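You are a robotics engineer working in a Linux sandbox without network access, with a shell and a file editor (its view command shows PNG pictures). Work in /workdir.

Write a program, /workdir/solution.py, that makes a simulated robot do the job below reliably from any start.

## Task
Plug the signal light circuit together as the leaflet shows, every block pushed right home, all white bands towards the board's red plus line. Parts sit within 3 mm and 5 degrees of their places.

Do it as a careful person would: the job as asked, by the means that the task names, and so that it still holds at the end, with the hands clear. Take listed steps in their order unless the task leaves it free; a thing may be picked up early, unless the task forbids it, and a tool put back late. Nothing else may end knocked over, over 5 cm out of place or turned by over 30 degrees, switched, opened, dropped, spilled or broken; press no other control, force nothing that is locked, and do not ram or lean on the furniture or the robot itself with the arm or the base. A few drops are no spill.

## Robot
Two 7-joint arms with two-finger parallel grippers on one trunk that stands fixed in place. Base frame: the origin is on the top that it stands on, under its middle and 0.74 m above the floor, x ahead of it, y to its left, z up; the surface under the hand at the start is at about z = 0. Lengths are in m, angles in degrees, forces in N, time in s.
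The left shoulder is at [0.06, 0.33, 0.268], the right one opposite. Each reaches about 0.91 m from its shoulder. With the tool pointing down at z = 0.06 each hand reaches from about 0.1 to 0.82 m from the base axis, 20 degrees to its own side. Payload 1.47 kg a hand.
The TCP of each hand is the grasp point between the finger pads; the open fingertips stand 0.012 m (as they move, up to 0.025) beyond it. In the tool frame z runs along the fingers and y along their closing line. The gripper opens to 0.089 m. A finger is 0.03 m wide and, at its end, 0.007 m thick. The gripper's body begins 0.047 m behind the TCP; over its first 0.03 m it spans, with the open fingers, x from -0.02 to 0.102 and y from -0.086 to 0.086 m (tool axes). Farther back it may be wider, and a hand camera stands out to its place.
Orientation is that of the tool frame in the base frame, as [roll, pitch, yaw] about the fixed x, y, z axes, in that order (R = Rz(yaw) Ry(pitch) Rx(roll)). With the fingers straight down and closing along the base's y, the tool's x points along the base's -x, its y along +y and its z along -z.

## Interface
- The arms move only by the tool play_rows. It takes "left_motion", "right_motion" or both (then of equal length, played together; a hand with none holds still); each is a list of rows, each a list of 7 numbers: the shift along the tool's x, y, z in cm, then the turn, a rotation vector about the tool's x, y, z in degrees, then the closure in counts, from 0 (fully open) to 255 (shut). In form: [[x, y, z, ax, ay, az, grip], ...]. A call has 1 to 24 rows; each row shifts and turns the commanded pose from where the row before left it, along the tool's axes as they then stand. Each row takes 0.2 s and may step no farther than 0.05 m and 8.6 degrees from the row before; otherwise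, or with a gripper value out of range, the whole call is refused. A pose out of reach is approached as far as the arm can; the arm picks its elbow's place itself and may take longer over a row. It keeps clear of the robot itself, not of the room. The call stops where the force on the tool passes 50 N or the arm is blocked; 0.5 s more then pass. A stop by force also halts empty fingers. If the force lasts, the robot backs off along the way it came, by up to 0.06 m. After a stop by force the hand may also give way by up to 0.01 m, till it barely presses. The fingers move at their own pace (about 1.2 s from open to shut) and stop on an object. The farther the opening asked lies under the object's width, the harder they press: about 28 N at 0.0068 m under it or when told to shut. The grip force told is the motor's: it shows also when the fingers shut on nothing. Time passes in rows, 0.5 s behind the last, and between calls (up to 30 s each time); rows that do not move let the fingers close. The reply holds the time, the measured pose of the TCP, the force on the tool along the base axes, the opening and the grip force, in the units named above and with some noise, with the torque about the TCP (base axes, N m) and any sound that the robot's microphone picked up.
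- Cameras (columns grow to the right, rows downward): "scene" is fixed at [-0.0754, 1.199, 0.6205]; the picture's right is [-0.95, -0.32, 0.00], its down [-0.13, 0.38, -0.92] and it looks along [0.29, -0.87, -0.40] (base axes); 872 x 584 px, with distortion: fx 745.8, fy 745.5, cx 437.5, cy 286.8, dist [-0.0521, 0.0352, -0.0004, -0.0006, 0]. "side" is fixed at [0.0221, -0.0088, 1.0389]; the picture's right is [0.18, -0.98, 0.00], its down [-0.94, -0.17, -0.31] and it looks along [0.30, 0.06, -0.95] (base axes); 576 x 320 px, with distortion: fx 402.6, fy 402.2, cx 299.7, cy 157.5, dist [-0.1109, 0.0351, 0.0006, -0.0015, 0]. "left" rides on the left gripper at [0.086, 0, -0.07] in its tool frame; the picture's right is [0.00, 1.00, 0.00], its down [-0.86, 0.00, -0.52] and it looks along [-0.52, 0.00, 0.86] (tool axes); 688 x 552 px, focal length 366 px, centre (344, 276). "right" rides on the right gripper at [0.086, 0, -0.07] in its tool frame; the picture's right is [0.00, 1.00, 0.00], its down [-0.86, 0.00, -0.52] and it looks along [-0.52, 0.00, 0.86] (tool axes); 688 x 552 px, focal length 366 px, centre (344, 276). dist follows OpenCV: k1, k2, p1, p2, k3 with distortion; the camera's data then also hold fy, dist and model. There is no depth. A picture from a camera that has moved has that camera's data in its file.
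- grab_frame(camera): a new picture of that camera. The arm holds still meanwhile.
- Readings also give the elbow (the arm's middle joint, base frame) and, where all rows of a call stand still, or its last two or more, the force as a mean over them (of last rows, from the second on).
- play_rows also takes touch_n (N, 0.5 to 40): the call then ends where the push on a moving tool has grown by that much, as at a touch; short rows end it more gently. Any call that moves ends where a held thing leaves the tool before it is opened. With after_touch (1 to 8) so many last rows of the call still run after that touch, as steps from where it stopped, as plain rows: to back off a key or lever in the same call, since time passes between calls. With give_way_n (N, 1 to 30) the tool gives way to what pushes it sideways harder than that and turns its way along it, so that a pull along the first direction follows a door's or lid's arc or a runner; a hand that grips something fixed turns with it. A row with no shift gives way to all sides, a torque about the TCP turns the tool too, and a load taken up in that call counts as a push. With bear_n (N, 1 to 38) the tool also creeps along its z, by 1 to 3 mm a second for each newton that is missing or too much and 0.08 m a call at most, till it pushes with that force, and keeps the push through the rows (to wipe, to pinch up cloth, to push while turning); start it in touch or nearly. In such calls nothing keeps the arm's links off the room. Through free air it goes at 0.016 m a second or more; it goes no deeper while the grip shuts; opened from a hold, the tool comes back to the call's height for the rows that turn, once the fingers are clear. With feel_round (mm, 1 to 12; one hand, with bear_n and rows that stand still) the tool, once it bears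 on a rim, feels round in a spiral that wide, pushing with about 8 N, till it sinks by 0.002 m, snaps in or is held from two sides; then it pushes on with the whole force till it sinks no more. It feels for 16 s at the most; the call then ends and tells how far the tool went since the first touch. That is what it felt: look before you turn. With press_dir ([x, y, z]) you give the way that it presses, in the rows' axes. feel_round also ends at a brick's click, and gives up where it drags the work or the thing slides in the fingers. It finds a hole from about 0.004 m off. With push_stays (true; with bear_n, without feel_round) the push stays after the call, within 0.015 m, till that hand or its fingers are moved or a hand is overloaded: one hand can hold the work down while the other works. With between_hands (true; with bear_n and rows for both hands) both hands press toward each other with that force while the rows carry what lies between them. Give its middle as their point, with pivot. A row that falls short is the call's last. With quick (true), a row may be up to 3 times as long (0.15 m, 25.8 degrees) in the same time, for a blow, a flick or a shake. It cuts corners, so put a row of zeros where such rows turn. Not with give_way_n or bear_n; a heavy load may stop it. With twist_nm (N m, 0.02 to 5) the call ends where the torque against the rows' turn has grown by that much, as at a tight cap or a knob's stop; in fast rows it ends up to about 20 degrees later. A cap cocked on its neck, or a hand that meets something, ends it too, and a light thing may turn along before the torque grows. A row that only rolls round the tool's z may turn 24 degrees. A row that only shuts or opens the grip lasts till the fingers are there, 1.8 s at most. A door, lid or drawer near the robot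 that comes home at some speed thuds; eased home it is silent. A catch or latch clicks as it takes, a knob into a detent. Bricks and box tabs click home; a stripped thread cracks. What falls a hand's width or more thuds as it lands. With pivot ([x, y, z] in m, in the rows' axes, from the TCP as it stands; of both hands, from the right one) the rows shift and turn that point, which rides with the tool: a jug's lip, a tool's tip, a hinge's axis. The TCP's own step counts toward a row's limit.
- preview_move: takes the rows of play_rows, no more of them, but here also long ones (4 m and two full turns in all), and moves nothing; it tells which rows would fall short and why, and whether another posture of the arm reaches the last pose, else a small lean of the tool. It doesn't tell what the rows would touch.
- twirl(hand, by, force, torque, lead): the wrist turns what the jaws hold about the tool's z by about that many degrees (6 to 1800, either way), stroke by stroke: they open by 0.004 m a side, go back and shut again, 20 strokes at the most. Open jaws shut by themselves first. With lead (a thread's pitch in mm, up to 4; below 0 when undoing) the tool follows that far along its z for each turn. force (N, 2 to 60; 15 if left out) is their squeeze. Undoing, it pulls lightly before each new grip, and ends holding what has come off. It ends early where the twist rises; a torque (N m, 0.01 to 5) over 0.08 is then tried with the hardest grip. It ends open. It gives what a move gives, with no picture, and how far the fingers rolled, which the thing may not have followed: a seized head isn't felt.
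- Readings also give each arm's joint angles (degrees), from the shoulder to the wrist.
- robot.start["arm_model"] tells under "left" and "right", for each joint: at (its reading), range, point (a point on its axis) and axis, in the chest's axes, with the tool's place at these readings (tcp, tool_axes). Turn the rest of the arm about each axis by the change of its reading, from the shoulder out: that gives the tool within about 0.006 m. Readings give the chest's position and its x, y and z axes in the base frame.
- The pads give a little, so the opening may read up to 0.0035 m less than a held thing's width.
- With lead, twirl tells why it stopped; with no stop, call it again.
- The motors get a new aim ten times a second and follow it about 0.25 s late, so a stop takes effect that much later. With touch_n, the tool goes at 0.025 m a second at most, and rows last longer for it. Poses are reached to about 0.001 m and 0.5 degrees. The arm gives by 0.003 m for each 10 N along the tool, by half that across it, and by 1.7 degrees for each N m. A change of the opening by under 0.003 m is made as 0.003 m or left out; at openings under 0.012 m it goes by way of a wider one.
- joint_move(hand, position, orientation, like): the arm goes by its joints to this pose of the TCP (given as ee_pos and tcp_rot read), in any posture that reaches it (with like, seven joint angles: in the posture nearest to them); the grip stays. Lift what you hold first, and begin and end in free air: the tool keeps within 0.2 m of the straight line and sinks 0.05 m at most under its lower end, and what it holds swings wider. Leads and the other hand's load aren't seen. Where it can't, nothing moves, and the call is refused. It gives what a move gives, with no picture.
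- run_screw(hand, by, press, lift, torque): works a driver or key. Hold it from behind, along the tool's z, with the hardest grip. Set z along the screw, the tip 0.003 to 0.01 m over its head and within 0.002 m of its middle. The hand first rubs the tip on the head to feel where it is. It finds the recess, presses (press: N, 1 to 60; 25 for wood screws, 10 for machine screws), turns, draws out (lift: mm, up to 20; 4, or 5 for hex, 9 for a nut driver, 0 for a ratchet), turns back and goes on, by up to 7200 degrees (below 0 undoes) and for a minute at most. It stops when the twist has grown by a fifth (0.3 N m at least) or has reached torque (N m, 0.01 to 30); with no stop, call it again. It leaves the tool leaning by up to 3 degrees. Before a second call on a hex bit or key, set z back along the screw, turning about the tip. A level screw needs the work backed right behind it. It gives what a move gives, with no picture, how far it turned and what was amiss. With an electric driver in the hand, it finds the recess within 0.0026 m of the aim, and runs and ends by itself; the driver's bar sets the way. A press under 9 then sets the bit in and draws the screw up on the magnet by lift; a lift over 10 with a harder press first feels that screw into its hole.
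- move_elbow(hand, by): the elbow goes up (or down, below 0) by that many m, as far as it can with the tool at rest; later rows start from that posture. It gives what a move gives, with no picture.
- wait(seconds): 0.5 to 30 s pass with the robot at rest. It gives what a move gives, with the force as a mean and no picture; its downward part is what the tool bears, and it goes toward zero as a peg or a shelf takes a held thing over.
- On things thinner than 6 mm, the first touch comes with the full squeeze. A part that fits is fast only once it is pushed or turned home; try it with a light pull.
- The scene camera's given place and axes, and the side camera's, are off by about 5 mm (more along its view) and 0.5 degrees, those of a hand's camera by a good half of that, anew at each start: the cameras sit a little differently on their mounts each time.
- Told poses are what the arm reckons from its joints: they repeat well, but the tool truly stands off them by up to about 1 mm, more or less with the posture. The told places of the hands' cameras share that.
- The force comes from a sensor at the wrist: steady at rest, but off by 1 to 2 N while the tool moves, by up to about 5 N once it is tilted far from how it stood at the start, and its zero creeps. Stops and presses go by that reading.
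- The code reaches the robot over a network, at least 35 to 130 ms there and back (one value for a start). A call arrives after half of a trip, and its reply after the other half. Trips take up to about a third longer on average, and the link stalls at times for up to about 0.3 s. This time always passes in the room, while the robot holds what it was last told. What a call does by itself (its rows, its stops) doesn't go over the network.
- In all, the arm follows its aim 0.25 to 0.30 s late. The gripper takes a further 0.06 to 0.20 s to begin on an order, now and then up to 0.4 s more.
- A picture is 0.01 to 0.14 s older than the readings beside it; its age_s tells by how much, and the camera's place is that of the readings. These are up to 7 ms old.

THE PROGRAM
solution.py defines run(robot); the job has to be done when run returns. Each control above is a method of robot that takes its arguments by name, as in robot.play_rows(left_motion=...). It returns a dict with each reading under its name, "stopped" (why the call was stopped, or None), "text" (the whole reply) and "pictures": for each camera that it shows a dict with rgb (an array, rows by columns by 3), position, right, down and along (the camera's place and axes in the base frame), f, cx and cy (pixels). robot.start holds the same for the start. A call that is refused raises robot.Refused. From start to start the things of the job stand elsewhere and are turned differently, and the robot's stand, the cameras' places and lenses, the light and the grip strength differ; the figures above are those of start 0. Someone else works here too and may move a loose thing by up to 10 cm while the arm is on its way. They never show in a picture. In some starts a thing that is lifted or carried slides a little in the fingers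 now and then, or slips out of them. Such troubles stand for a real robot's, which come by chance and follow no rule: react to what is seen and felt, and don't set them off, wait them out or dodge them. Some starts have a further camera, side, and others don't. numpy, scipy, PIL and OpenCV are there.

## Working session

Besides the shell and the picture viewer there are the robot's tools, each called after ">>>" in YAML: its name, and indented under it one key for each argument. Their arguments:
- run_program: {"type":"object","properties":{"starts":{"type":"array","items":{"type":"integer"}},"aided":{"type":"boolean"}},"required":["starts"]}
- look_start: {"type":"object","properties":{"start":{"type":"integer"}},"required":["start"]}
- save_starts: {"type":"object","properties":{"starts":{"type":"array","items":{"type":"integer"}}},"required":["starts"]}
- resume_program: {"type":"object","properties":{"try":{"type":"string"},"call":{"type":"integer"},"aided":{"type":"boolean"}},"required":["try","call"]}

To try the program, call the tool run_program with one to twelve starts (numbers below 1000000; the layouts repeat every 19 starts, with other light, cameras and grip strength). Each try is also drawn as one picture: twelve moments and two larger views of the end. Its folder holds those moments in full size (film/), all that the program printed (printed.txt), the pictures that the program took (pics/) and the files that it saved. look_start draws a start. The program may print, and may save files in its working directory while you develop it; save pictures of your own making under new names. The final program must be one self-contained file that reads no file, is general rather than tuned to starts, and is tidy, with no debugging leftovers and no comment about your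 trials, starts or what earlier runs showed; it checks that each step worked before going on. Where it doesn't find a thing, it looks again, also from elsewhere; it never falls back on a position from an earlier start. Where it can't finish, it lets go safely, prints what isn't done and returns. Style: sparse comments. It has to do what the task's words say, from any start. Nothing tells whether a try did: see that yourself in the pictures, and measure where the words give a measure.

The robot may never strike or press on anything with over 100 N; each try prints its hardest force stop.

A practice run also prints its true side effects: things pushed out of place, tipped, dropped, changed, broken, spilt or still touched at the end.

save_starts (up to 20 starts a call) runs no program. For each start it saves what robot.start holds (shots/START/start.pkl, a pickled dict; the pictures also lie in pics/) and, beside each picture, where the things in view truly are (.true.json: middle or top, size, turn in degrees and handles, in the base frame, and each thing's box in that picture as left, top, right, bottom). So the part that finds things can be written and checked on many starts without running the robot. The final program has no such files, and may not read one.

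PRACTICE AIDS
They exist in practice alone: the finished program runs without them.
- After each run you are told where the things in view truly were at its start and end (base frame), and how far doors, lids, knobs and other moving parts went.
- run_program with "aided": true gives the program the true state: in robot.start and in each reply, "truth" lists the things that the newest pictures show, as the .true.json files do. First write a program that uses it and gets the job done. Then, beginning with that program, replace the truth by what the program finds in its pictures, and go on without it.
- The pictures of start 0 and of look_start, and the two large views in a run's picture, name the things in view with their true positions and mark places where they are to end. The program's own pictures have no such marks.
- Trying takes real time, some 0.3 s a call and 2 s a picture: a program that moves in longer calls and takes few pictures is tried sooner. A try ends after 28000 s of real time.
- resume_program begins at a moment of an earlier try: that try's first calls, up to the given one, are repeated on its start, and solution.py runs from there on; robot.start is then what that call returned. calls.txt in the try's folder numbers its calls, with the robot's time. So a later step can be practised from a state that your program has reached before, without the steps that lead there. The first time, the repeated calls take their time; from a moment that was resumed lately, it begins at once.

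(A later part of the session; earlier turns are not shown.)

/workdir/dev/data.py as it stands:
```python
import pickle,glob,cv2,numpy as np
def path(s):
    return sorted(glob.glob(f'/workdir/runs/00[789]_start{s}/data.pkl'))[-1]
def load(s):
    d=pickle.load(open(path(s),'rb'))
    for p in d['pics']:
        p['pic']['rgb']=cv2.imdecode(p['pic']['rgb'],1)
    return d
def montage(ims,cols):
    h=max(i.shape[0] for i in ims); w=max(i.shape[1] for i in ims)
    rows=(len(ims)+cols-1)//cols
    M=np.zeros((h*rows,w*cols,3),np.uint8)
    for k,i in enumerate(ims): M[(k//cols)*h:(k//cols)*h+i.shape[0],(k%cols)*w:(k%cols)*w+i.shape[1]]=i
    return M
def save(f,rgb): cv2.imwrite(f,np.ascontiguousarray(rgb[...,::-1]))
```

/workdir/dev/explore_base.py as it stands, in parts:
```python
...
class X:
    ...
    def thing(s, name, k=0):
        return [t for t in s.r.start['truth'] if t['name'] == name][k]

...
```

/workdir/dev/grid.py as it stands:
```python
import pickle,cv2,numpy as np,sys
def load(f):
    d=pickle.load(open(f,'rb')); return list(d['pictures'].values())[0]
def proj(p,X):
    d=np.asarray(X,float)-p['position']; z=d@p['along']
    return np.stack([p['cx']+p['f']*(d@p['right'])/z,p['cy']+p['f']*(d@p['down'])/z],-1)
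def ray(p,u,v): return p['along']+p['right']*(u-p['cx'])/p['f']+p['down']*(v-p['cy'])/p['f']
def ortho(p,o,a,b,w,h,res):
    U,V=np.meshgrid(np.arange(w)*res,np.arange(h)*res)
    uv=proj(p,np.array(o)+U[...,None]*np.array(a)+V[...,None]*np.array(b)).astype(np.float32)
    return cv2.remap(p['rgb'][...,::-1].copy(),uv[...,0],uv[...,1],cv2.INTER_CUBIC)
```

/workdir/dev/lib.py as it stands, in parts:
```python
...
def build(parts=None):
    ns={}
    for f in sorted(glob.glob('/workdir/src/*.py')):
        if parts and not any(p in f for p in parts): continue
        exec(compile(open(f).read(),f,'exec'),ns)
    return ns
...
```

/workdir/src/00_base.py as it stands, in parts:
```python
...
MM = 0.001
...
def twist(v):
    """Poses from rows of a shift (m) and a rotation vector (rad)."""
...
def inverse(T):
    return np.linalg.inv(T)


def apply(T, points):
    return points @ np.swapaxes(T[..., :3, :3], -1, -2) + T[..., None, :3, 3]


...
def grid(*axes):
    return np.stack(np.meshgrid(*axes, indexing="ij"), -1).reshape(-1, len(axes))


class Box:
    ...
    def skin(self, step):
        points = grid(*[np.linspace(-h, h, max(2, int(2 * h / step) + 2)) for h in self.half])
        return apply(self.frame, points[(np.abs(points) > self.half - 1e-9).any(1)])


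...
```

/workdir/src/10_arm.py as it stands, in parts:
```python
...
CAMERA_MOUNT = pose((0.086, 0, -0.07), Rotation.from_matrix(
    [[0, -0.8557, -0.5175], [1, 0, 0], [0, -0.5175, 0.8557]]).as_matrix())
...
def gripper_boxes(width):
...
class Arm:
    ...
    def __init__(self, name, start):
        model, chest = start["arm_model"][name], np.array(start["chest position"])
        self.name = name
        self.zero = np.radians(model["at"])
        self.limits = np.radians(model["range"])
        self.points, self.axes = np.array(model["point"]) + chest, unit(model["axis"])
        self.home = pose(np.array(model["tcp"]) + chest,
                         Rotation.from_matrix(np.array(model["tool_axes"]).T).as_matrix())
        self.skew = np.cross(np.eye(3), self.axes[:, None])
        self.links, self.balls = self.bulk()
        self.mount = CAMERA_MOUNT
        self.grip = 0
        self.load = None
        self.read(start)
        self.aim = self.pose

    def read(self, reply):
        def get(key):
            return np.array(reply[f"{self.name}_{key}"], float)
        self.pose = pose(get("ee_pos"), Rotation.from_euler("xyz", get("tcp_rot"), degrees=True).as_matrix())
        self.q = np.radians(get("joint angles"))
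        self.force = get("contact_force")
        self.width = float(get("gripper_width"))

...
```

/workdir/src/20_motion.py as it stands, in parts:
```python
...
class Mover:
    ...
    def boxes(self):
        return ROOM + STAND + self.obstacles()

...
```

View /tmp/a.png

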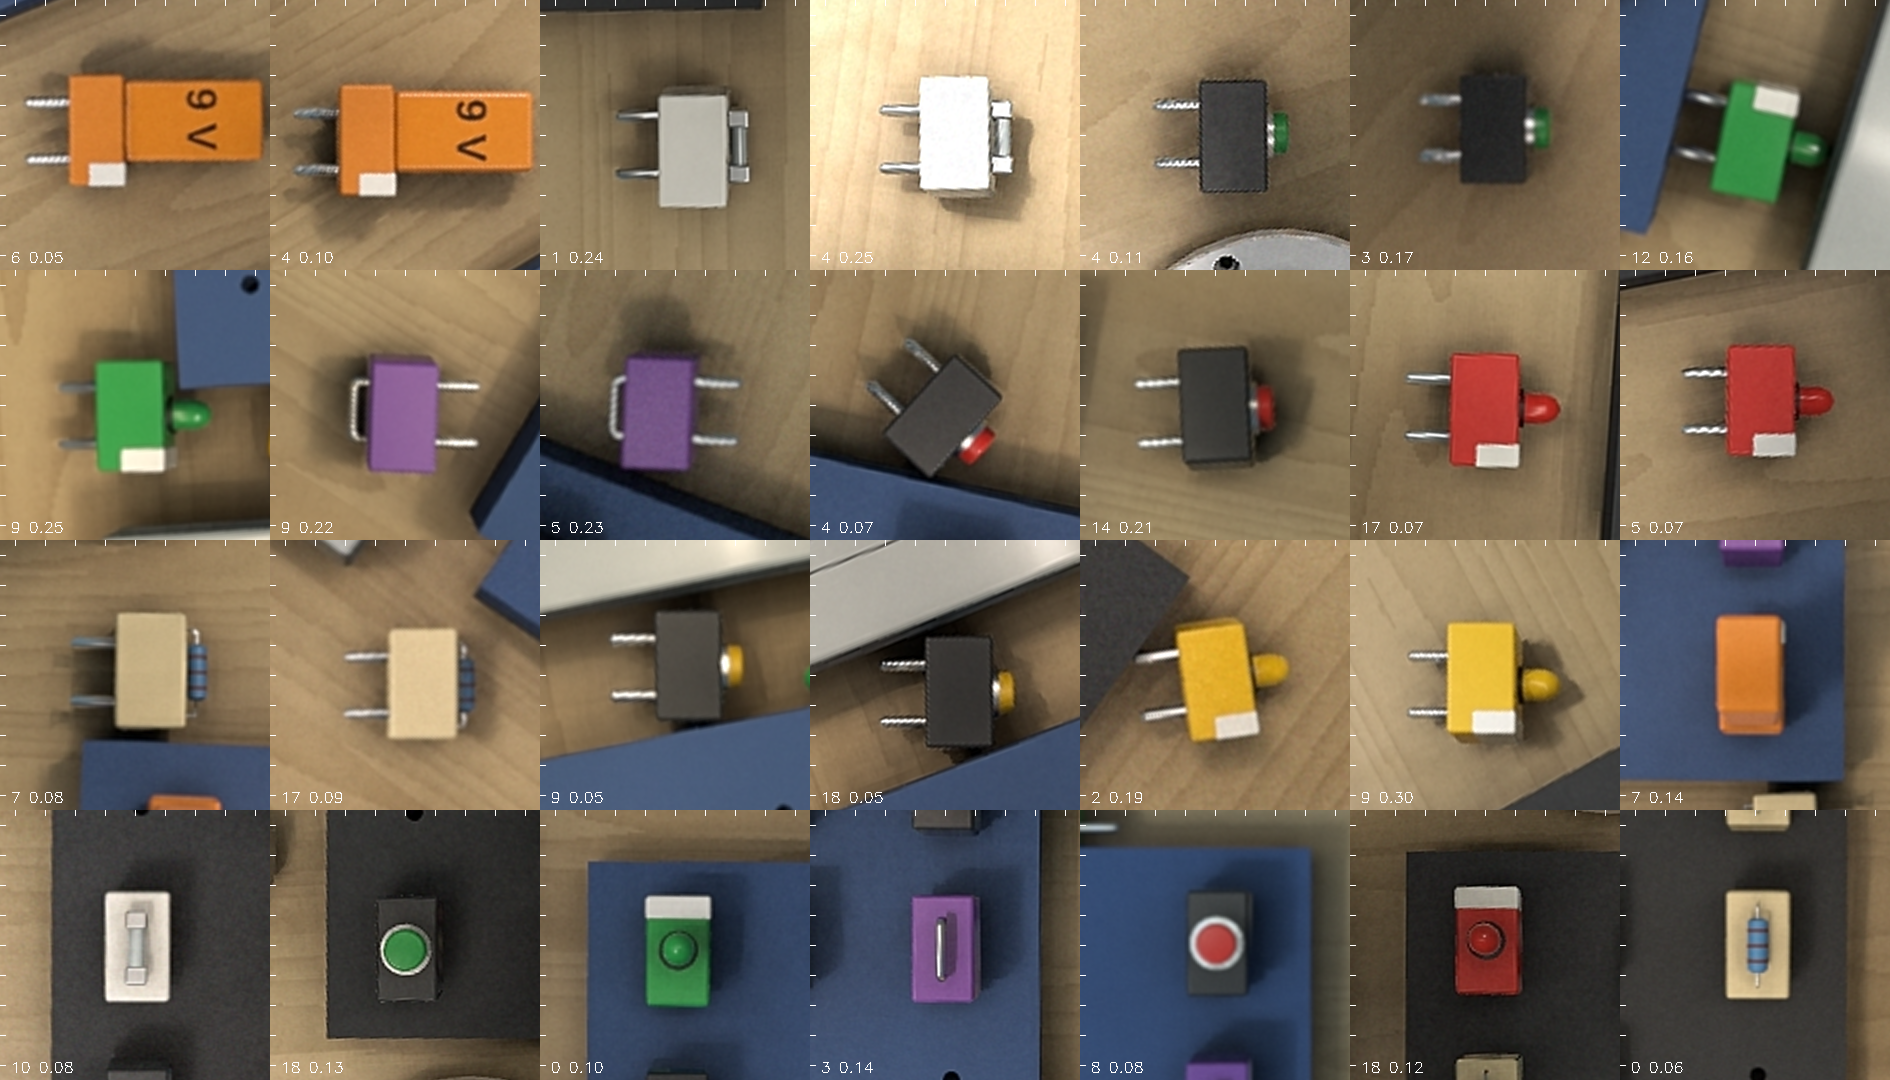

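```bash
cd /workdir/dev
cat > /tmp/t.py <<'EOF'
import sys; sys.path.insert(0,'/workdir/dev')
from data import *
from grid import proj
np.set_printoptions(linewidth=200,precision=2,suppress=True)
rng=np.random.default_rng(0)
def samp(P,X):
    uv=proj(P,X); ok=(uv[:,0]>0)&(uv[:,0]<687)&(uv[:,1]>0)&(uv[:,1]<320)
    uv=uv[ok].astype(int); return P['rgb'][uv[:,1],uv[:,0]].astype(float)
for s in range(19):
    d=load(s); T={t['name']:t for t in d['truth']}
    def pts(n,w,h,z):
        t=T[n]; a=np.radians(t['yaw']); q=rng.uniform(-1,1,(800,2))*[w,h]
        return np.c_[t['centre'][0]+q[:,0]*np.cos(a)-q[:,1]*np.sin(a),t['centre'][1]+q[:,0]*np.sin(a)+q[:,1]*np.cos(a),np.full(800,z)]
    for h in ('left','right'):
        ps=[p['pic'] for p in d['pics'] if p['hand']==h]
        wood=[np.median(samp(P,np.c_[rng.uniform(0.05,0.2,2000),rng.uniform(-.25,.25,2000),np.zeros(2000)]),0) for P in ps[:1]]
        b=[np.median(x,0) for P in ps for x in [samp(P,pts('plug-in board',.125,.09,.028))] if len(x)>100]
        B=np.median(b,0)
        rk=np.median(np.vstack([samp(P,pts('black block rack' if h=='left' else 'blue block rack',.06,.088,.022)) for P in ps]),0)
        print(s,h[0],'f',round(ps[0]['f']),'wood',wood[0],'board',B,'w/b',(wood[0]/B)/(wood[0]/B)[1],'rack/b',rk/B,'board G',[int(x[1]) for x in b])
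EOF
python /tmp/t.py
```

```text
0 l f 366 wood [128. 106.  74.] board [157.  153.5 142. ] w/b [1.18 1.   0.75] rack/b [0.38 0.38 0.39] board G [171, 164, 139, 153, 140, 142, 163]
0 r f 366 wood [154. 134. 101.] board [157. 159. 155.] w/b [1.16 1.   0.77] rack/b [0.38 0.47 0.66] board G [181, 159, 149, 183, 158]
1 l f 366 wood [130. 115.  84.] board [155.  156.5 150. ] w/b [1.14 1.   0.76] rack/b [0.34 0.33 0.33] board G [153, 156, 145, 157, 164, 158]
1 r f 366 wood [136. 124.  94.] board [157.5 164.  161.5] w/b [1.14 1.   0.77] rack/b [0.36 0.46 0.66] board G [163, 188, 178, 161, 150, 165]
2 l f 366 wood [160. 131.  93.] board [176. 170. 159.] w/b [1.18 1.   0.76] rack/b [0.36 0.35 0.36] board G [196, 201, 160, 192, 161, 166, 170]
2 r f 366 wood [136. 117.  88.] board [152.5  153.75 151.  ] w/b [1.17 1.   0.77] rack/b [0.33 0.41 0.57] board G [158, 158, 156, 134, 151, 150]
3 l f 366 wood [169. 143. 104.] board [177. 172. 165.] w/b [1.15 1.   0.76] rack/b [0.33 0.33 0.33] board G [200, 186, 172, 172, 168]
3 r f 366 wood [168. 143. 104.] board [187. 184. 174.] w/b [1.16 1.   0.77] rack/b [0.34 0.44 0.64] board G [185, 201, 180, 168, 172, 189, 184]
4 l f 366 wood [180. 153. 113.] board [209. 207. 200.] w/b [1.17 1.   0.76] rack/b [0.35 0.35 0.35] board G [223, 235, 214, 180, 183, 181, 207]
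4 r f 366 wood [174. 146. 106.] board [176. 173. 163.] w/b [1.17 1.   0.77] rack/b [0.38 0.48 0.7 ] board G [178, 173, 159, 176, 153]
5 l f 366 wood [157. 135. 100.] board [148. 149. 145.] w/b [1.17 1.   0.76] rack/b [0.41 0.4  0.4 ] board G [183, 186, 136, 153, 149, 145, 147]
5 r f 366 wood [139. 120.  88.] board [147. 150. 145.] w/b [1.18 1.   0.76] rack/b [0.39 0.49 0.72] board G [130, 171, 149, 161, 150]
6 l f 366 wood [165. 143. 104.] board [187. 187. 180.] w/b [1.15 1.   0.76] rack/b [0.26 0.26 0.26] board G [203, 171, 187, 201, 159]
6 r f 366 wood [172. 147. 108.] board [194. 192. 185.] w/b [1.16 1.   0.76] rack/b [0.33 0.42 0.6 ] board G [198, 188, 187, 187, 193, 192, 196]
7 l f 366 wood [170.  144.   99.5] board [195.5 190.5 173.5] w/b [1.15 1.   0.76] rack/b [0.27 0.27 0.27] board G [202, 200, 181, 188, 193, 165]
7 r f 366 wood [169. 144. 105.] board [185. 183. 174.] w/b [1.16 1.   0.77] rack/b [0.34 0.42 0.56] board G [189, 203, 180, 190, 183, 176, 173]
8 l f 366 wood [127. 115.  87.] board [153.5 159.5 155. ] w/b [1.15 1.   0.78] rack/b [0.27 0.27 0.26] board G [154, 189, 153, 176, 165, 151]
8 r f 366 wood [137. 131. 108.] board [148.5 162.  166. ] w/b [1.14 1.   0.8 ] rack/b [0.37 0.48 0.7 ] board G [170, 173, 166, 144, 150, 158]
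9 l f 366 wood [127. 107.  77.] board [151. 150. 142.] w/b [1.18 1.   0.76] rack/b [0.38 0.38 0.39] board G [158, 172, 140, 159, 139, 139, 150]
9 r f 366 wood [178. 149. 105.] board [189. 183. 166.] w/b [1.16 1.   0.78] rack/b [0.38 0.49 0.69] board G [183, 190, 168, 187, 168]
10 l f 366 wood [153. 128.  92.] board [174. 171. 162.] w/b [1.17 1.   0.76] rack/b [0.35 0.34 0.35] board G [187, 192, 148, 152, 164, 176, 171]
10 r f 366 wood [164. 142. 105.] board [171. 171. 163.] w/b [1.15 1.   0.78] rack/b [0.39 0.49 0.71] board G [171, 180, 174, 168, 168]
11 l f 366 wood [120. 104.  79.] board [129. 133. 133.] w/b [1.19 1.   0.76] rack/b [0.37 0.37 0.38] board G [154, 157, 133, 128, 131, 137, 130]
11 r f 366 wood [151. 127.  95.] board [171.  168.5 162. ] w/b [1.17 1.   0.78] rack/b [0.36 0.46 0.68] board G [151, 168, 168, 171, 175]
12 l f 366 wood [173. 144. 102.] board [169.5 166.  156. ] w/b [1.18 1.   0.75] rack/b [0.41 0.4  0.4 ] board G [207, 206, 166, 164, 153, 180, 165]
12 r f 366 wood [143. 125.  91.] board [166. 167. 159.] w/b [1.15 1.   0.76] rack/b [0.36 0.46 0.67] board G [159, 170, 161, 174, 167]
13 l f 366 wood [140. 119.  88.] board [147. 146. 141.] w/b [1.17 1.   0.77] rack/b [0.35 0.34 0.35] board G [177, 178, 146, 141, 142, 139, 168]
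13 r f 366 wood [185. 155. 112.] board [198. 192. 181.] w/b [1.16 1.   0.77] rack/b [0.36 0.46 0.67] board G [193, 188, 196, 184, 192]
14 l f 366 wood [158. 140. 105.] board [173. 173. 165.] w/b [1.13 1.   0.79] rack/b [0.4  0.4  0.41] board G [190, 199, 167, 173, 150, 143, 174]
14 r f 366 wood [153. 134. 100.] board [156. 156. 147.] w/b [1.14 1.   0.79] rack/b [0.36 0.47 0.67] board G [154, 167, 141, 159, 156]
15 l f 366 wood [144. 126.  93.] board [146. 144. 140.] w/b [1.13 1.   0.76] rack/b [0.42 0.42 0.43] board G [166, 178, 137, 165, 143, 137, 144]
15 r f 366 wood [137. 127.  98.] board [142.  150.5 148. ] w/b [1.14 1.   0.78] rack/b [0.37 0.46 0.62] board G [140, 171, 148, 165, 150]
16 l f 366 wood [155. 137. 102.] board [167.5  173.5  168.75] w/b [1.17 1.   0.77] rack/b [0.33 0.33 0.34] board G [175, 191, 167, 145, 176, 172]
16 r f 366 wood [158. 143. 110.] board [172.  180.5 181.5] w/b [1.16 1.   0.76] rack/b [0.35 0.44 0.64] board G [182, 194, 180, 168, 181, 175]
17 l f 366 wood [143. 122.  88.] board [159. 160. 153.] w/b [1.18 1.   0.75] rack/b [0.4  0.39 0.41] board G [189, 202, 153, 160, 143, 145, 163]
17 r f 366 wood [158. 130.  95.] board [172. 166. 158.] w/b [1.17 1.   0.77] rack/b [0.37 0.48 0.7 ] board G [164, 166, 147, 168, 167]
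18 l f 366 wood [136. 121.  96.] board [158. 156. 145.] w/b [1.11 1.   0.85] rack/b [0.37 0.35 0.33] board G [156, 159, 139, 161, 150, 158, 140]
18 r f 366 wood [144. 129. 105.] board [158. 154. 144.] w/b [1.09 1.   0.87] rack/b [0.41 0.51 0.73] board G [154, 168, 146, 151, 157]
```

```bash
cd /workdir/dev && cat > /tmp/t.py <<'EOF'
import sys; sys.path.insert(0,'/workdir/dev')
from data import *
from grid import proj
d=load(3); T={t['name']:t for t in d['truth']}; t=T['plug-in board']
ims=[]
for p in [d['pics'][3],d['pics'][8],d['pics'][9],d['pics'][12]]:
    P=p['pic']; a=np.radians(t['yaw']); u=np.array([np.cos(a),np.sin(a),0]); v=np.array([np.sin(a),-np.cos(a),0])
    U,V=np.meshgrid((np.arange(870)-435)/3000,(np.arange(660)-330)/3000)
    o=np.array(t['centre']); o[2]=0.028
    uv=proj(P,o+U[...,None]*u+V[...,None]*v).astype(np.float32)
    im=cv2.remap(P['rgb'],uv[...,0],uv[...,1],cv2.INTER_CUBIC); ims.append(im)
save('/tmp/a.png',montage(ims,2))
EOF
python /tmp/t.py
```

```text
(no output)
```

View /tmp/a.png

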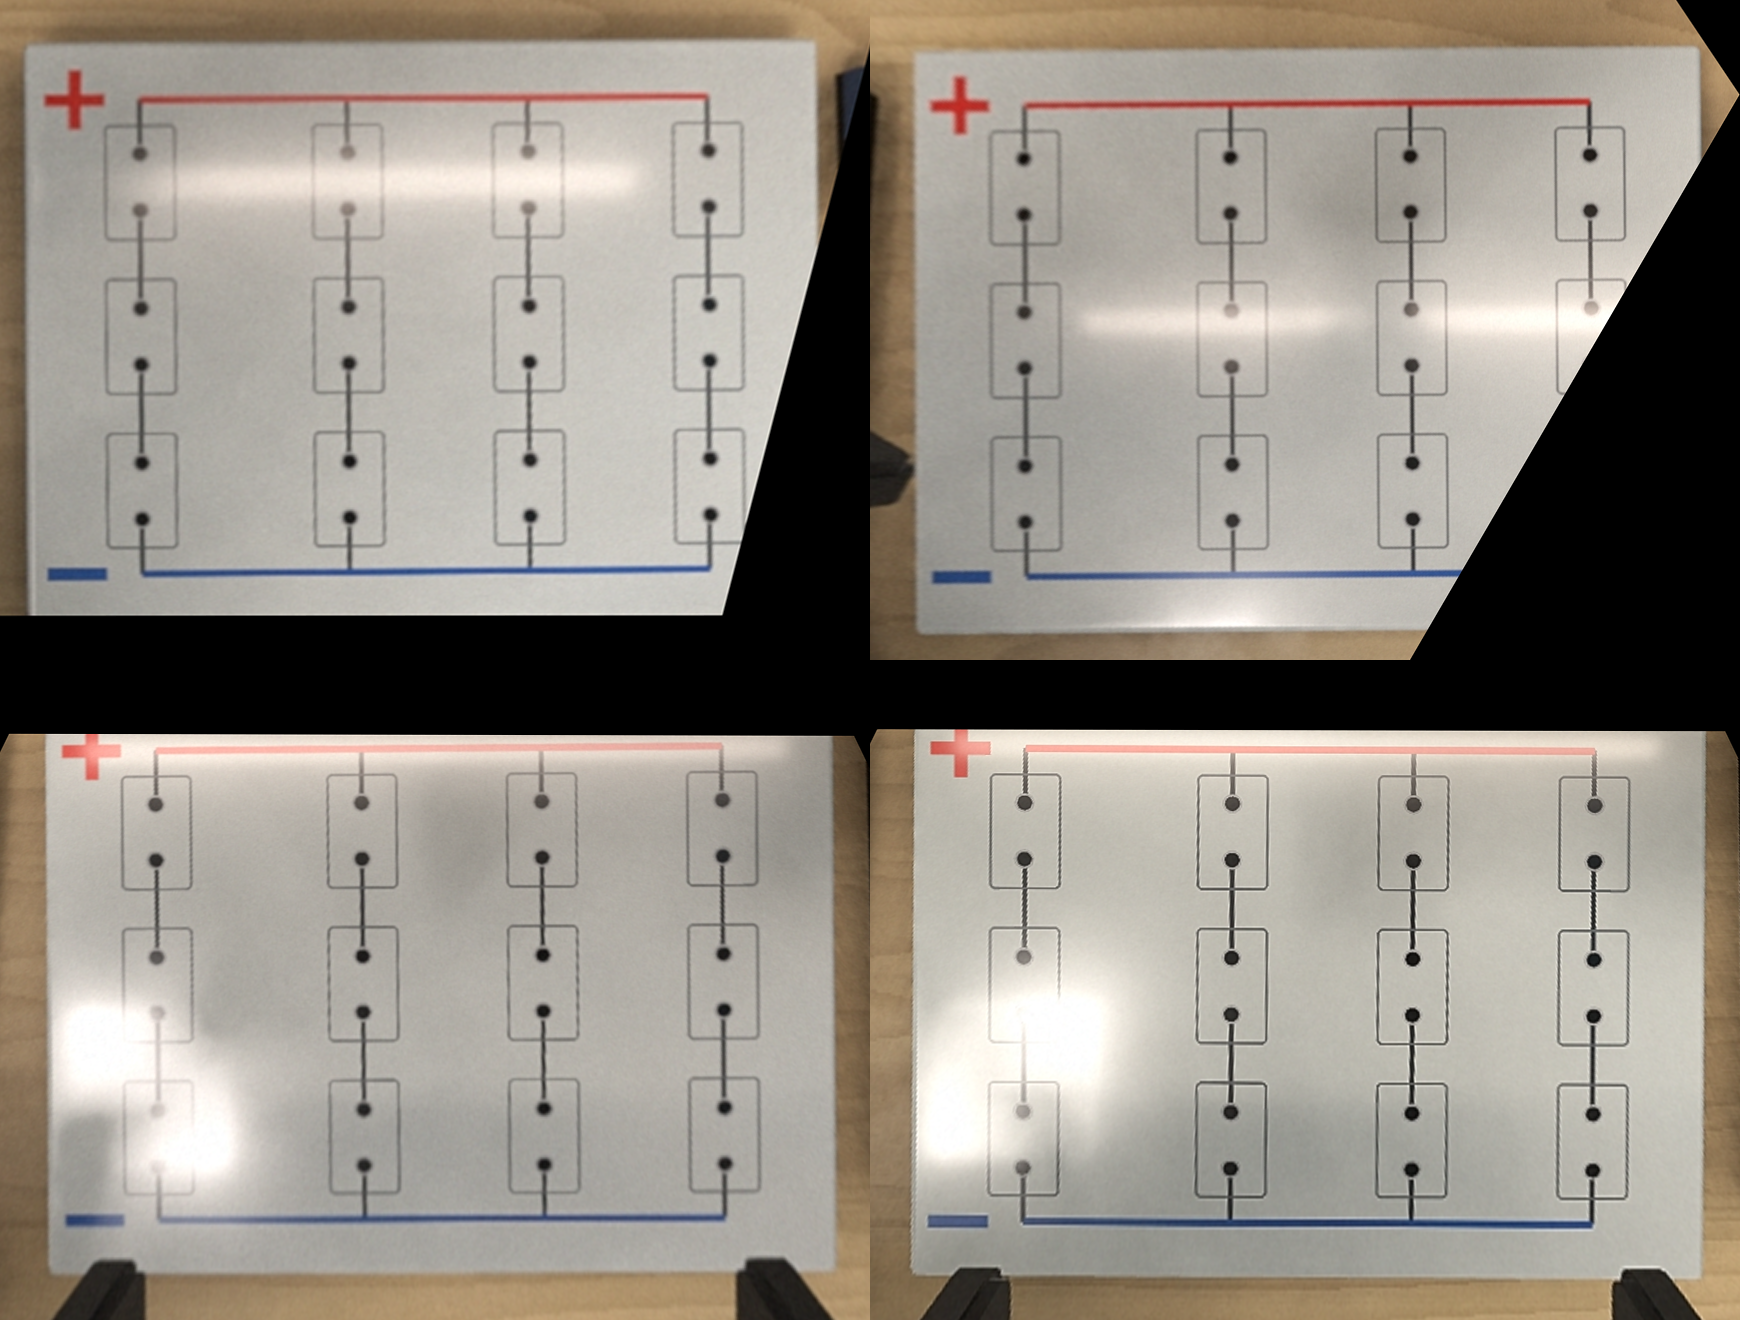

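```bash
cd /workdir && cat > src/30_shapes.py <<'EOF'


# ---------------------------------------------------------------- what the things look like

# Hue (degrees), saturation and value: each range fades out over the margin that follows it.
COLOURS = {"red": ((-15, 8, 6), (0.45, 1, 0.15), (45, 255, 20)),
           "orange": ((19, 34, 4), (0.60, 1, 0.10), (50, 255, 20)),
           "yellow": ((41, 60, 4), (0.62, 1, 0.10), (50, 255, 20)),
           "green": ((105, 160, 20), (0.35, 1, 0.15), (35, 255, 15)),
           "purple": ((265, 305, 15), (0.30, 1, 0.12), (35, 255, 15)),
           "sky": ((190, 212, 8), (0.28, 1, 0.14), (35, 255, 15)),
           "navy": ((205, 235, 12), (0.32, 1, 0.14), (35, 255, 15)),
           "beige": ((33, 52, 10), (0.22, 0.55, 0.10), (60, 255, 25)),
           "white": ((0, 360, 1), (0, 0.13, 0.09), (110, 255, 35)),
           "black": ((0, 360, 1), (0, 0.22, 0.14), (0, 75, 25)),
           "metal": ((0, 360, 1), (0, 0.18, 0.10), (70, 255, 30))}
CHANNEL = {name: k for k, name in enumerate(COLOURS)}
EDGE_WAYS = 8


class Shape:
    """Sample points on the faces and edges of a thing. A part is (colour, low, high, round axis), in mm."""

    def __init__(self, parts, step, mark=0):
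        self.boxes = [Box(pose(), np.array(low) * MM, np.array(high) * MM) for _, low, high, _ in parts]
        self.cores = [np.array([b.frame[:3, 3] + s * b.half * (1 if axis is None else
                                                                np.where(np.arange(3) == axis, 1, 0.75))
                                for s in (-1, 1)]) for b, (*_, axis) in zip(self.boxes, parts)]
        rows = []
        for k, (box, (colour, *_, axis)) in enumerate(zip(self.boxes, parts)):
            pitch = min(step * MM, max(box.half.min(), 0.45 * step * MM))
            faces = self.box_faces(box.half, pitch) if axis is None else self.rod_faces(box.half, axis, pitch)
            groups = [(*face, CHANNEL[colour]) for face in faces]
            if axis is None:
                groups += [(*edge, -1) for edge in self.box_edges(box.half, 0.8 * step * MM)]
            rows += [np.c_[p + box.frame[:3, 3], np.broadcast_to(d, p.shape), np.tile((size, channel, k), (len(p), 1))]
                     for p, d, size, channel in groups]
        rows = np.vstack(rows)
        inside = [((rows[:, :3] > low) & (rows[:, :3] < high)).all(1) for low, high in self.cores]
        rows = rows[~np.any(inside, 0)].astype(np.float32)
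        self.points, self.ways, self.sizes = rows[:, :3], rows[:, 3:6], rows[:, 6]
        self.channel, self.part = rows[:, 7].astype(int), rows[:, 8].astype(int)
        self.edge = self.channel < 0
        self.mark, self.mark_colour = mark, parts[mark][0]
        self.middle = self.boxes[0].frame[:3, 3]

    @staticmethod
    def cells(half, pitch):
        count = max(1, round(2 * half / pitch))
        return (np.arange(count) + 0.5) * 2 * half / count - half

    def box_faces(self, half, pitch):
        for axis, sign in itertools.product(range(3), (-1, 1)):
            points = grid(*[[sign * (h + 1e-4)] if a == axis else self.cells(h, pitch) for a, h in enumerate(half)])
            yield points, sign * np.eye(3)[axis], 4e6 * half.prod() / half[axis] / len(points)

    def box_edges(self, half, pitch):
        for axis in range(3):
            along = self.cells(half[axis], pitch)
            points = grid(*[along if a == axis else [-h - 1e-4, h + 1e-4] for a, h in enumerate(half)])
            yield points, np.eye(3)[axis], min(2.5, half.min() / MM / 2) * 2 * half[axis] / MM / len(along)

    def rod_faces(self, half, axis, pitch):
        radius, along = half[axis - 1], self.cells(half[axis], pitch)
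        count = max(6, round(2 * math.pi * radius / pitch))
        for angle in np.arange(count) * 2 * math.pi / count:
            normal = np.roll([0, math.cos(angle), math.sin(angle)], axis)
            area = 4e6 * math.pi * radius * half[axis] / count / len(along)
            yield radius * normal + np.outer(along, np.eye(3)[axis]), normal, area
        for points, normal, area in self.box_faces(half, pitch):
            if normal[axis]:
                yield points[np.linalg.norm(np.delete(points, axis, 1), axis=1) < radius], normal, area


def block_parts(kind):
    """The parts of a block and the one to look for; z = 0 under the body, the band towards +y."""
    colour, *_ = kind.split()
    paint = {"resistor": "beige", "link": "purple", "fuse": "white", "battery": "orange"}.get(
        kind, "black" if "button" in kind else colour)
    height = 18 if kind == "battery" else 22
    parts = [(paint, (-10.5, -18, 0), (10.5, 18, height), None)]
    if kind == "battery":
        parts += [(paint, (-8.8, -13.2, 18), (8.8, 13.2, 64), None)]
    elif kind == "resistor":
        parts += [("sky", (-3.3, -9, 22.2), (3.3, 9, 28.8), 1)]
    elif kind == "fuse":
        parts += [("metal", (-3, -11.5, 22), (3, 11.5, 29), None)]
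    elif kind == "link":
        parts += [("metal", (-1.6, -11, 26.8), (1.6, 11, 30), None)]
    elif "button" in kind:
        parts += [(colour, (-6.5, -6.5, 25), (6.5, 6.5, 29), 2), ("metal", (-8, -8, 22), (8, 8, 25), 2)]
    else:
        parts += [(colour, (-5, -5, 22), (5, 5, 35), 2)]
    if banded(kind):
        parts += [("white", (-10.7, 10.5, 0.36 * height), (10.7, 18.2, height + 0.2), None)]
    parts += [("metal", (-1.7, y - 1.7, -15), (1.7, y + 1.7, 0), None) for y in (-9.5, 9.5)]
    return parts, int(kind == "resistor" or "button" in kind)


def banded(kind):
    return kind == "battery" or "light" in kind


# The leaflet's steps: which block goes where on the board, whose y points to the red line.
COLUMNS, ROWS = (-0.096, -0.026, 0.035, 0.096), (0.052, 0.0, -0.052)
CIRCUIT = [(kind, x, y)
           for x, colour in zip(COLUMNS[1:], ("green", "red", "yellow"))
           for kind, y in zip((colour + " light", "resistor", colour + " button"), ROWS)]
CIRCUIT += [(kind, COLUMNS[0], y) for kind, y in zip(("link", "fuse", "battery"), ROWS)]
KINDS = [kind for kind, _, _ in CIRCUIT]
BLOCKS = {kind: Shape(parts, 3.0, mark) for kind in KINDS for parts, mark in [block_parts(kind)]}

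BOARD_TOP, RACK_TOP = 0.028, 0.022
RACK_SLOTS = grid((-0.032, 0.032), (-0.058, 0, 0.058))
# The frames of the board and the racks lie on their tops.
FIXTURES = {"board": Shape([("white", (-135, -100, -28), (135, 100, 0), None)], 7),
            "black": Shape([("black", (-64, -92, -22), (64, 92, 0), None)], 5),
            "navy": Shape([("navy", (-64, -92, -22), (64, 92, 0), None)], 5)}
PRINT_STEP = 0.0004
LANDMARKS = np.vstack([grid(COLUMNS, [y + d for y in ROWS for d in (-0.0095, 0.0095)]),
                       grid(COLUMNS, (-0.0795, 0.0795)), [(-0.118, 0.0795)]])


def print_darkness(x, y):
    """How dark the board's print is at these places on it."""
    def bar(cx, cy, wide, high):
        return np.maximum(np.abs(x - cx) - wide / 2, np.abs(y - cy) - high / 2)

    def ink(distance):
        return np.clip(0.5 - distance / 0.0006, 0, 1)

    layers = [ink(bar(0, s * 0.0795, 0.193, 0.0023)) * 0.75 for s in (-1, 1)]
    layers += [ink(bar(-0.118, *size)) * 0.75
               for size in ((0.0795, 0.02, 0.004), (0.0795, 0.004, 0.02), (-0.0795, 0.02, 0.004))]
    for cx in COLUMNS:
        layers += [ink(bar(cx, s * cy, 0.0015, high)) * 0.8
                   for s in (-1, 1) for cy, high in ((0.0705, 0.018), (0.026, 0.033))]
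        for cy in ROWS:
            layers += [ink(np.abs(bar(cx, cy, 0.0235, 0.0385)) - 0.0003) * 0.5]
            layers += [ink(np.hypot(x - cx, y - cy - d) - 0.0025) for d in (-0.0095, 0.0095)]
    return np.max(layers, 0).astype(np.float32)


def patch(centre, reach, step):
    """A square raster of points (x, y, 0) round the centre, y by rows."""
    side = np.arange(-round(reach / step), round(reach / step) + 1) * step
    x, y = np.meshgrid(centre[0] + side, centre[1] + side)
    return np.stack([x, y, 0 * x], -1)


PRINTS = [print_darkness(*patch(mark, 0.0068, PRINT_STEP)[..., :2].transpose(2, 0, 1)) for mark in LANDMARKS]
EOF
cat > src/35_view.py <<'EOF'


# ---------------------------------------------------------------- seeing

def colour_table():
    """For each 6-bit RGB value, how well it fits each colour."""
    rgb = (grid(*[np.arange(64) * 4 + 2] * 3)[None] / 255).astype(np.float32)
    hue, saturation, value = cv2.cvtColor(rgb, cv2.COLOR_RGB2HSV)[0].T
    saturation, value = saturation * value / (value + 0.02), 255 * value
    table = []
    for (h0, h1, fade), *ranges in COLOURS.values():
        fit = np.clip(1 - (np.abs((hue - (h0 + h1) / 2 + 180) % 360 - 180) - (h1 - h0) / 2) / fade, 0, 1)
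        for level, (low, high, fade) in zip((saturation, value), ranges):
            fit *= np.clip(1 - np.maximum(low - level, level - high) / fade, 0, 1)
        table.append(fit)
    return np.array(table, np.float32)


COLOUR_TABLE = colour_table()


def blocked(points, eye, low, high):
    """Which points a box hides from the eye; all in the box's axes."""
    ray = 1 / (eye - points + 1e-9)
    a, b = (low - points) * ray, (high - points) * ray
    enter, leave = np.minimum(a, b).max(-1), np.maximum(a, b).min(-1)
    return (leave > np.maximum(enter, 0)) & (enter < 1)


class View:
    """A picture of a hand's camera, as maps of colour fit, colour evidence and edge evidence."""

    def __init__(self, picture, arm, screens=()):
        self.arm, self.screens = arm, list(screens)
        axes = np.array([picture[key] for key in ("right", "down", "along")], float).T
        self.told = pose(picture["position"], Rotation.from_matrix(axes).as_matrix())
        self.f, self.centre = float(picture["f"]), np.array([picture["cx"], picture["cy"]], np.float32) - 0.5
        rgb = cv2.GaussianBlur(np.ascontiguousarray(picture["rgb"], np.uint8), (0, 0), 0.6)
        self.grey = rgb[..., 1].copy()
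        self.height, self.width = self.grey.shape
        self.open = self.past_fingers()
        r, g, b = (rgb.astype(np.int32) >> 2).transpose(2, 0, 1)
        fits = COLOUR_TABLE[:, r * 4096 + g * 64 + b] * self.open
        around = (int(self.f * 0.08 / max(self.told[2, 3] - 0.02, 0.1)),) * 2
        share = cv2.blur(self.open, around) + 1e-3
        maps = [fit - 0.4 - 0.6 * cv2.blur(fit, around) / share for fit in fits]
        light = np.log(cv2.GaussianBlur(rgb.astype(np.float32), (0, 0), 0.6) + 25)
        dx, dy = (cv2.Sobel(light, -1, *way, scale=1 / 8) for way in ((1, 0), (0, 1)))
        xx, xy, yy = (cv2.transform(product, np.full((1, 3), 1 / 3)) for product in (dx * dx, dx * dy, dy * dy))
        for angle in np.arange(EDGE_WAYS) * math.pi / EDGE_WAYS:
            c, s = math.cos(angle), math.sin(angle)
            along, across = c * c * xx + 2 * c * s * xy + s * s * yy, s * s * xx - 2 * c * s * xy + c * c * yy
            strength = np.sqrt(np.maximum(across - 2 * along, 0))
            maps.append(1.25 * strength / (strength + 0.035) - 0.25)
        self.fits = (255 * fits).astype(np.uint8)
        self.maps = (127.5 * np.array(maps) * self.open + 128).clip(0, 255).astype(np.uint8)

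    @property
    def pose(self):
        return self.told @ self.arm.camera_error

    def past_fingers(self):
        mask = np.zeros((self.height, self.width), np.uint8)
        mask[2:-22, 2:-2] = 1
        eye = inverse(CAMERA_MOUNT @ self.arm.camera_error)
        for box in gripper_boxes(self.arm.width)[:10]:
            points = apply(eye, box.skin(0.01))
            corners = self.pixels(points[points[:, 2] > 0.02])
            if len(corners):
                hull = cv2.convexHull(corners.astype(np.int32))
                cv2.fillConvexPoly(mask, hull, 0)
                cv2.polylines(mask, [hull], True, 0, 5)
        return mask.astype(np.float32)

    def pixels(self, seen):
        return seen[..., :2] * (self.f / np.maximum(seen[..., 2:], 1e-3)) + self.centre

    def project(self, points):
        return self.pixels(apply(inverse(self.pose), points))

    def ray(self, pixel):
        return self.pose[:3, :3] @ np.r_[(pixel - self.centre) / self.f, 1]

    def sample(self, stack, pixels, channel=0):
        u = pixels[..., 0].clip(0, self.width - 1)
        v = pixels[..., 1].clip(0, self.height - 1) + self.height * channel
        u, v = (np.atleast_2d(a).astype(np.float32) for a in (u, v))
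        return cv2.remap(stack.reshape(-1, self.width), u, v, cv2.INTER_LINEAR).reshape(pixels.shape[:-1])

    def shows(self, points, screens=()):
        """Which of these points the picture shows, past the fingers and the boxes."""
        seen = self.sample(self.open, self.project(points)) > 0.9
        for box in [*self.screens, *screens]:
            local = inverse(box.frame)
            seen &= ~blocked(apply(local, points), apply(local, self.pose[None, :3, 3]), MM - box.half, box.half - MM)
        return seen

    def sight(self, shape, poses, pick=slice(None)):
        """For each pose, the weight of the shape's points in the picture and the map to read for them."""
        relative = (inverse(self.pose) @ poses).astype(np.float32)
        eye = inverse(relative)[:, None, :3, 3]
        points, ways, edge = shape.points[pick], shape.ways[pick], shape.edge[pick]
        back = eye - points
        facing = (back * ways).sum(-1) / np.sqrt((back * back).sum(-1))
        weight = shape.sizes[pick] * np.where(edge, np.sqrt(np.maximum(1 - facing ** 2, 0)), np.maximum(facing, 0))
        for low, high in shape.cores[:2]:
            weight *= ~blocked(points, eye, low.astype(np.float32), high.astype(np.float32))
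        run = self.pixels(apply(relative, points + MM * ways)) - self.pixels(apply(relative, points))
        way = np.round(np.arctan2(run[..., 1], run[..., 0]) * EDGE_WAYS / math.pi).astype(int) % EDGE_WAYS
        return weight, np.where(edge, len(COLOURS) + way, shape.channel[pick])

    def evidence(self, points, poses, channel):
        pixels = self.pixels(apply((inverse(self.pose) @ poses).astype(np.float32), points))
        return (self.sample(self.maps, pixels, channel).astype(np.float32) - 128) / 127.5

    def landmarks(self, board, reach, screens=()):
        """The board's printed marks that are found within reach of their places, and their pixels."""
        found = []
        for mark, template in zip(LANDMARKS, PRINTS):
            area = apply(board, patch(mark, 0.0068 + reach, PRINT_STEP))
            if not self.shows(apply(board, patch(mark, 0.006, 0.006).reshape(-1, 3)), screens).all():
                continue
            match = cv2.matchTemplate(-self.sample(self.grey, self.project(area)).astype(np.float32),
                                      template, cv2.TM_CCOEFF_NORMED)
            _, best, _, (u, v) = cv2.minMaxLoc(match)
            if best > 0.75 and 0 < min(u, v) and max(u, v) < len(match) - 1:
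                peak = [k + (a - c) / (2 * (a - 2 * b + c) - 1e-9)
                        for k, (a, b, c) in ((u, match[v, u - 1:u + 2]), (v, match[v - 1:v + 2, u]))]
                place = np.r_[mark + (np.array(peak) - (len(match) - 1) / 2) * PRINT_STEP, 0]
                found.append((*mark, 0, *self.project(apply(board, place[None]))[0]))
        return np.array(found).reshape(-1, 5)


ON_TABLE = np.array([1, 1, 0, 0, 0, 1])


def exposed(shape, view, T, screens):
    weight, channel = (a[0] for a in view.sight(shape, T[None]))
    whole = weight.sum()
    keep = np.flatnonzero(weight > 0)
    keep = keep[view.shows(apply(T, shape.points[keep]), screens)]
    return keep, weight[keep], channel[keep], whole


def refine(shape, views, T, spread, axes=None, screens=(), rounds=6, count=120):
    """The pose near T that fits the pictures best. The spread, in mm and degrees, is 0 for what stays."""
    random = np.random.default_rng(1)
    pivot = pose(apply(T, shape.middle[None])[0], axes)
    scale = np.asarray(spread) * np.repeat([MM, math.pi / 180], 3)
    mean, width = np.zeros(6), np.eye(6)
    for k in range(rounds):
        if k % 3 == 0:
            seen = [(view, *exposed(shape, view, pivot @ twist(mean * scale) @ inverse(pivot) @ T, screens))
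                    for view in views]
        steps = mean + np.vstack([np.zeros(6), random.normal(size=(count, 6)) @ width])
        poses = pivot @ twist(steps * scale) @ inverse(pivot) @ T
        scores = -2.0 * (steps ** 2 * (scale > 0)).sum(1)
        for view, keep, weight, channel, _ in seen:
            if len(keep):
                scores += view.evidence(shape.points[keep], poses, channel) @ weight
        best = steps[np.argsort(-scores)[:count // 10]]
        mean = np.average(best, 0, np.linspace(1, 0.2, len(best)))
        width = np.linalg.cholesky(np.cov(best.T) + 0.15 * width.T @ width + 1e-6 * np.eye(6)).T
    return pivot @ twist(mean * scale) @ inverse(pivot) @ T


class Match:
    """How well a shape at a pose agrees with pictures."""

    def __init__(self, shape, views, T, screens=()):
        self.pose, self.score, self.shown = T, 0.0, 0.0
        sums, weights = np.zeros((2, len(shape.boxes) + 1))
        for view in views:
            keep, weight, channel, whole = exposed(shape, view, T, screens)
            if not len(keep):
                continue
            evidence = view.evidence(shape.points[keep], T[None], channel)[0]
            fit = view.sample(view.fits, view.project(apply(T, shape.points[keep])), shape.channel[keep].clip(0)) / 255
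            group = np.where(shape.edge[keep], len(shape.boxes), shape.part[keep])
            sums += np.bincount(group, weight * np.where(shape.edge[keep], evidence, fit), len(sums))
            weights += np.bincount(group, weight, len(sums))
            self.score += float(evidence @ weight)
            self.shown += weight.sum() / whole
        self.body, self.edges = sums[[0, -1]] / (weights[[0, -1]] + 1e-6)
        self.mark = (sums[shape.mark] + 8) / (weights[shape.mark] + 16)
        self.rate = self.score / (weights.sum() + 1e-6)
EOF
python - <<'EOF'
s=open('/workdir/src/10_arm.py').read()
s=s.replace("self.mount = CAMERA_MOUNT","self.camera_error = pose()")
open('/workdir/src/10_arm.py','w').write(s)
EOF
cat >> dev/lib.py <<'EOF'
class StubArm:
    def __init__(s,name): s.name=name; s.camera_error=np.eye(4); s.width=0.0887
def views_of(ns,d):
    arms={h:StubArm(h) for h in ('left','right')}
    vs=[]
    for p in d['pics']:
        a=arms[p['hand']]; a.width=p['width']; v=ns['View'](p['pic'],a); v.rgb=p['pic']['rgb']; v.tag=p['tag']; vs.append(v)
    return arms,vs
def draw(ns,im,view,shape,T,col=(0,255,255),sc=1,off=(0,0)):
    import cv2
    keep,w,ch,_=ns['exposed'](shape,view,T,())
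    keep=keep[shape.edge[keep]|(shape.part[keep]==shape.mark)&(shape.mark>0)]
    uv=(view.project(ns['apply'](T,shape.points[keep]))-off+0.5)*sc-0.5
    for u,v in uv: cv2.circle(im,(int(u*8),int(v*8)),4,col,-1,cv2.LINE_AA,3)
EOF
cat > /tmp/t.py <<'EOF'
import sys,time; sys.path.insert(0,'/workdir/dev')
from data import *
from lib import *
t0=time.time(); ns=build(); globals().update(ns); print(time.time()-t0,{k:len(s.points) for k,s in {**BLOCKS,**FIXTURES}.items()})
d=load(9); d['pics']=d['pics'][5:6]+d['pics'][2:3]; t0=time.time(); arms,vs=views_of(ns,d); print(time.time()-t0)
v=vs[0]
ims=[(v.rgb*(0.4+0.6*v.open[...,None])).astype(np.uint8)]+[cv2.cvtColor(v.maps[k],cv2.COLOR_GRAY2RGB) for k in list(range(11))]+[cv2.cvtColor(v.maps[11:].max(0),cv2.COLOR_GRAY2RGB),cv2.cvtColor(v.maps[11],cv2.COLOR_GRAY2RGB)]
for im,n in zip(ims[1:],COLOURS): cv2.putText(im,n,(280,520),0,1.2,(255,0,0),2)
v=vs[1]; ims.append((v.rgb*(0.4+0.6*v.open[...,None])).astype(np.uint8))
save('/tmp/a.png',cv2.resize(montage(ims,5),None,fx=0.56,fy=0.56,interpolation=cv2.INTER_AREA))
EOF
python /tmp/t.py
```

```text
0.32822513580322266 {'green light': 879, 'resistor': 822, 'green button': 940, 'red light': 879, 'red button': 940, 'yellow light': 879, 'yellow button': 940, 'link': 936, 'fuse': 848, 'battery': 1343, 'board': 3162, 'black': 2764, 'navy': 2764}
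0.15302205085754395
```

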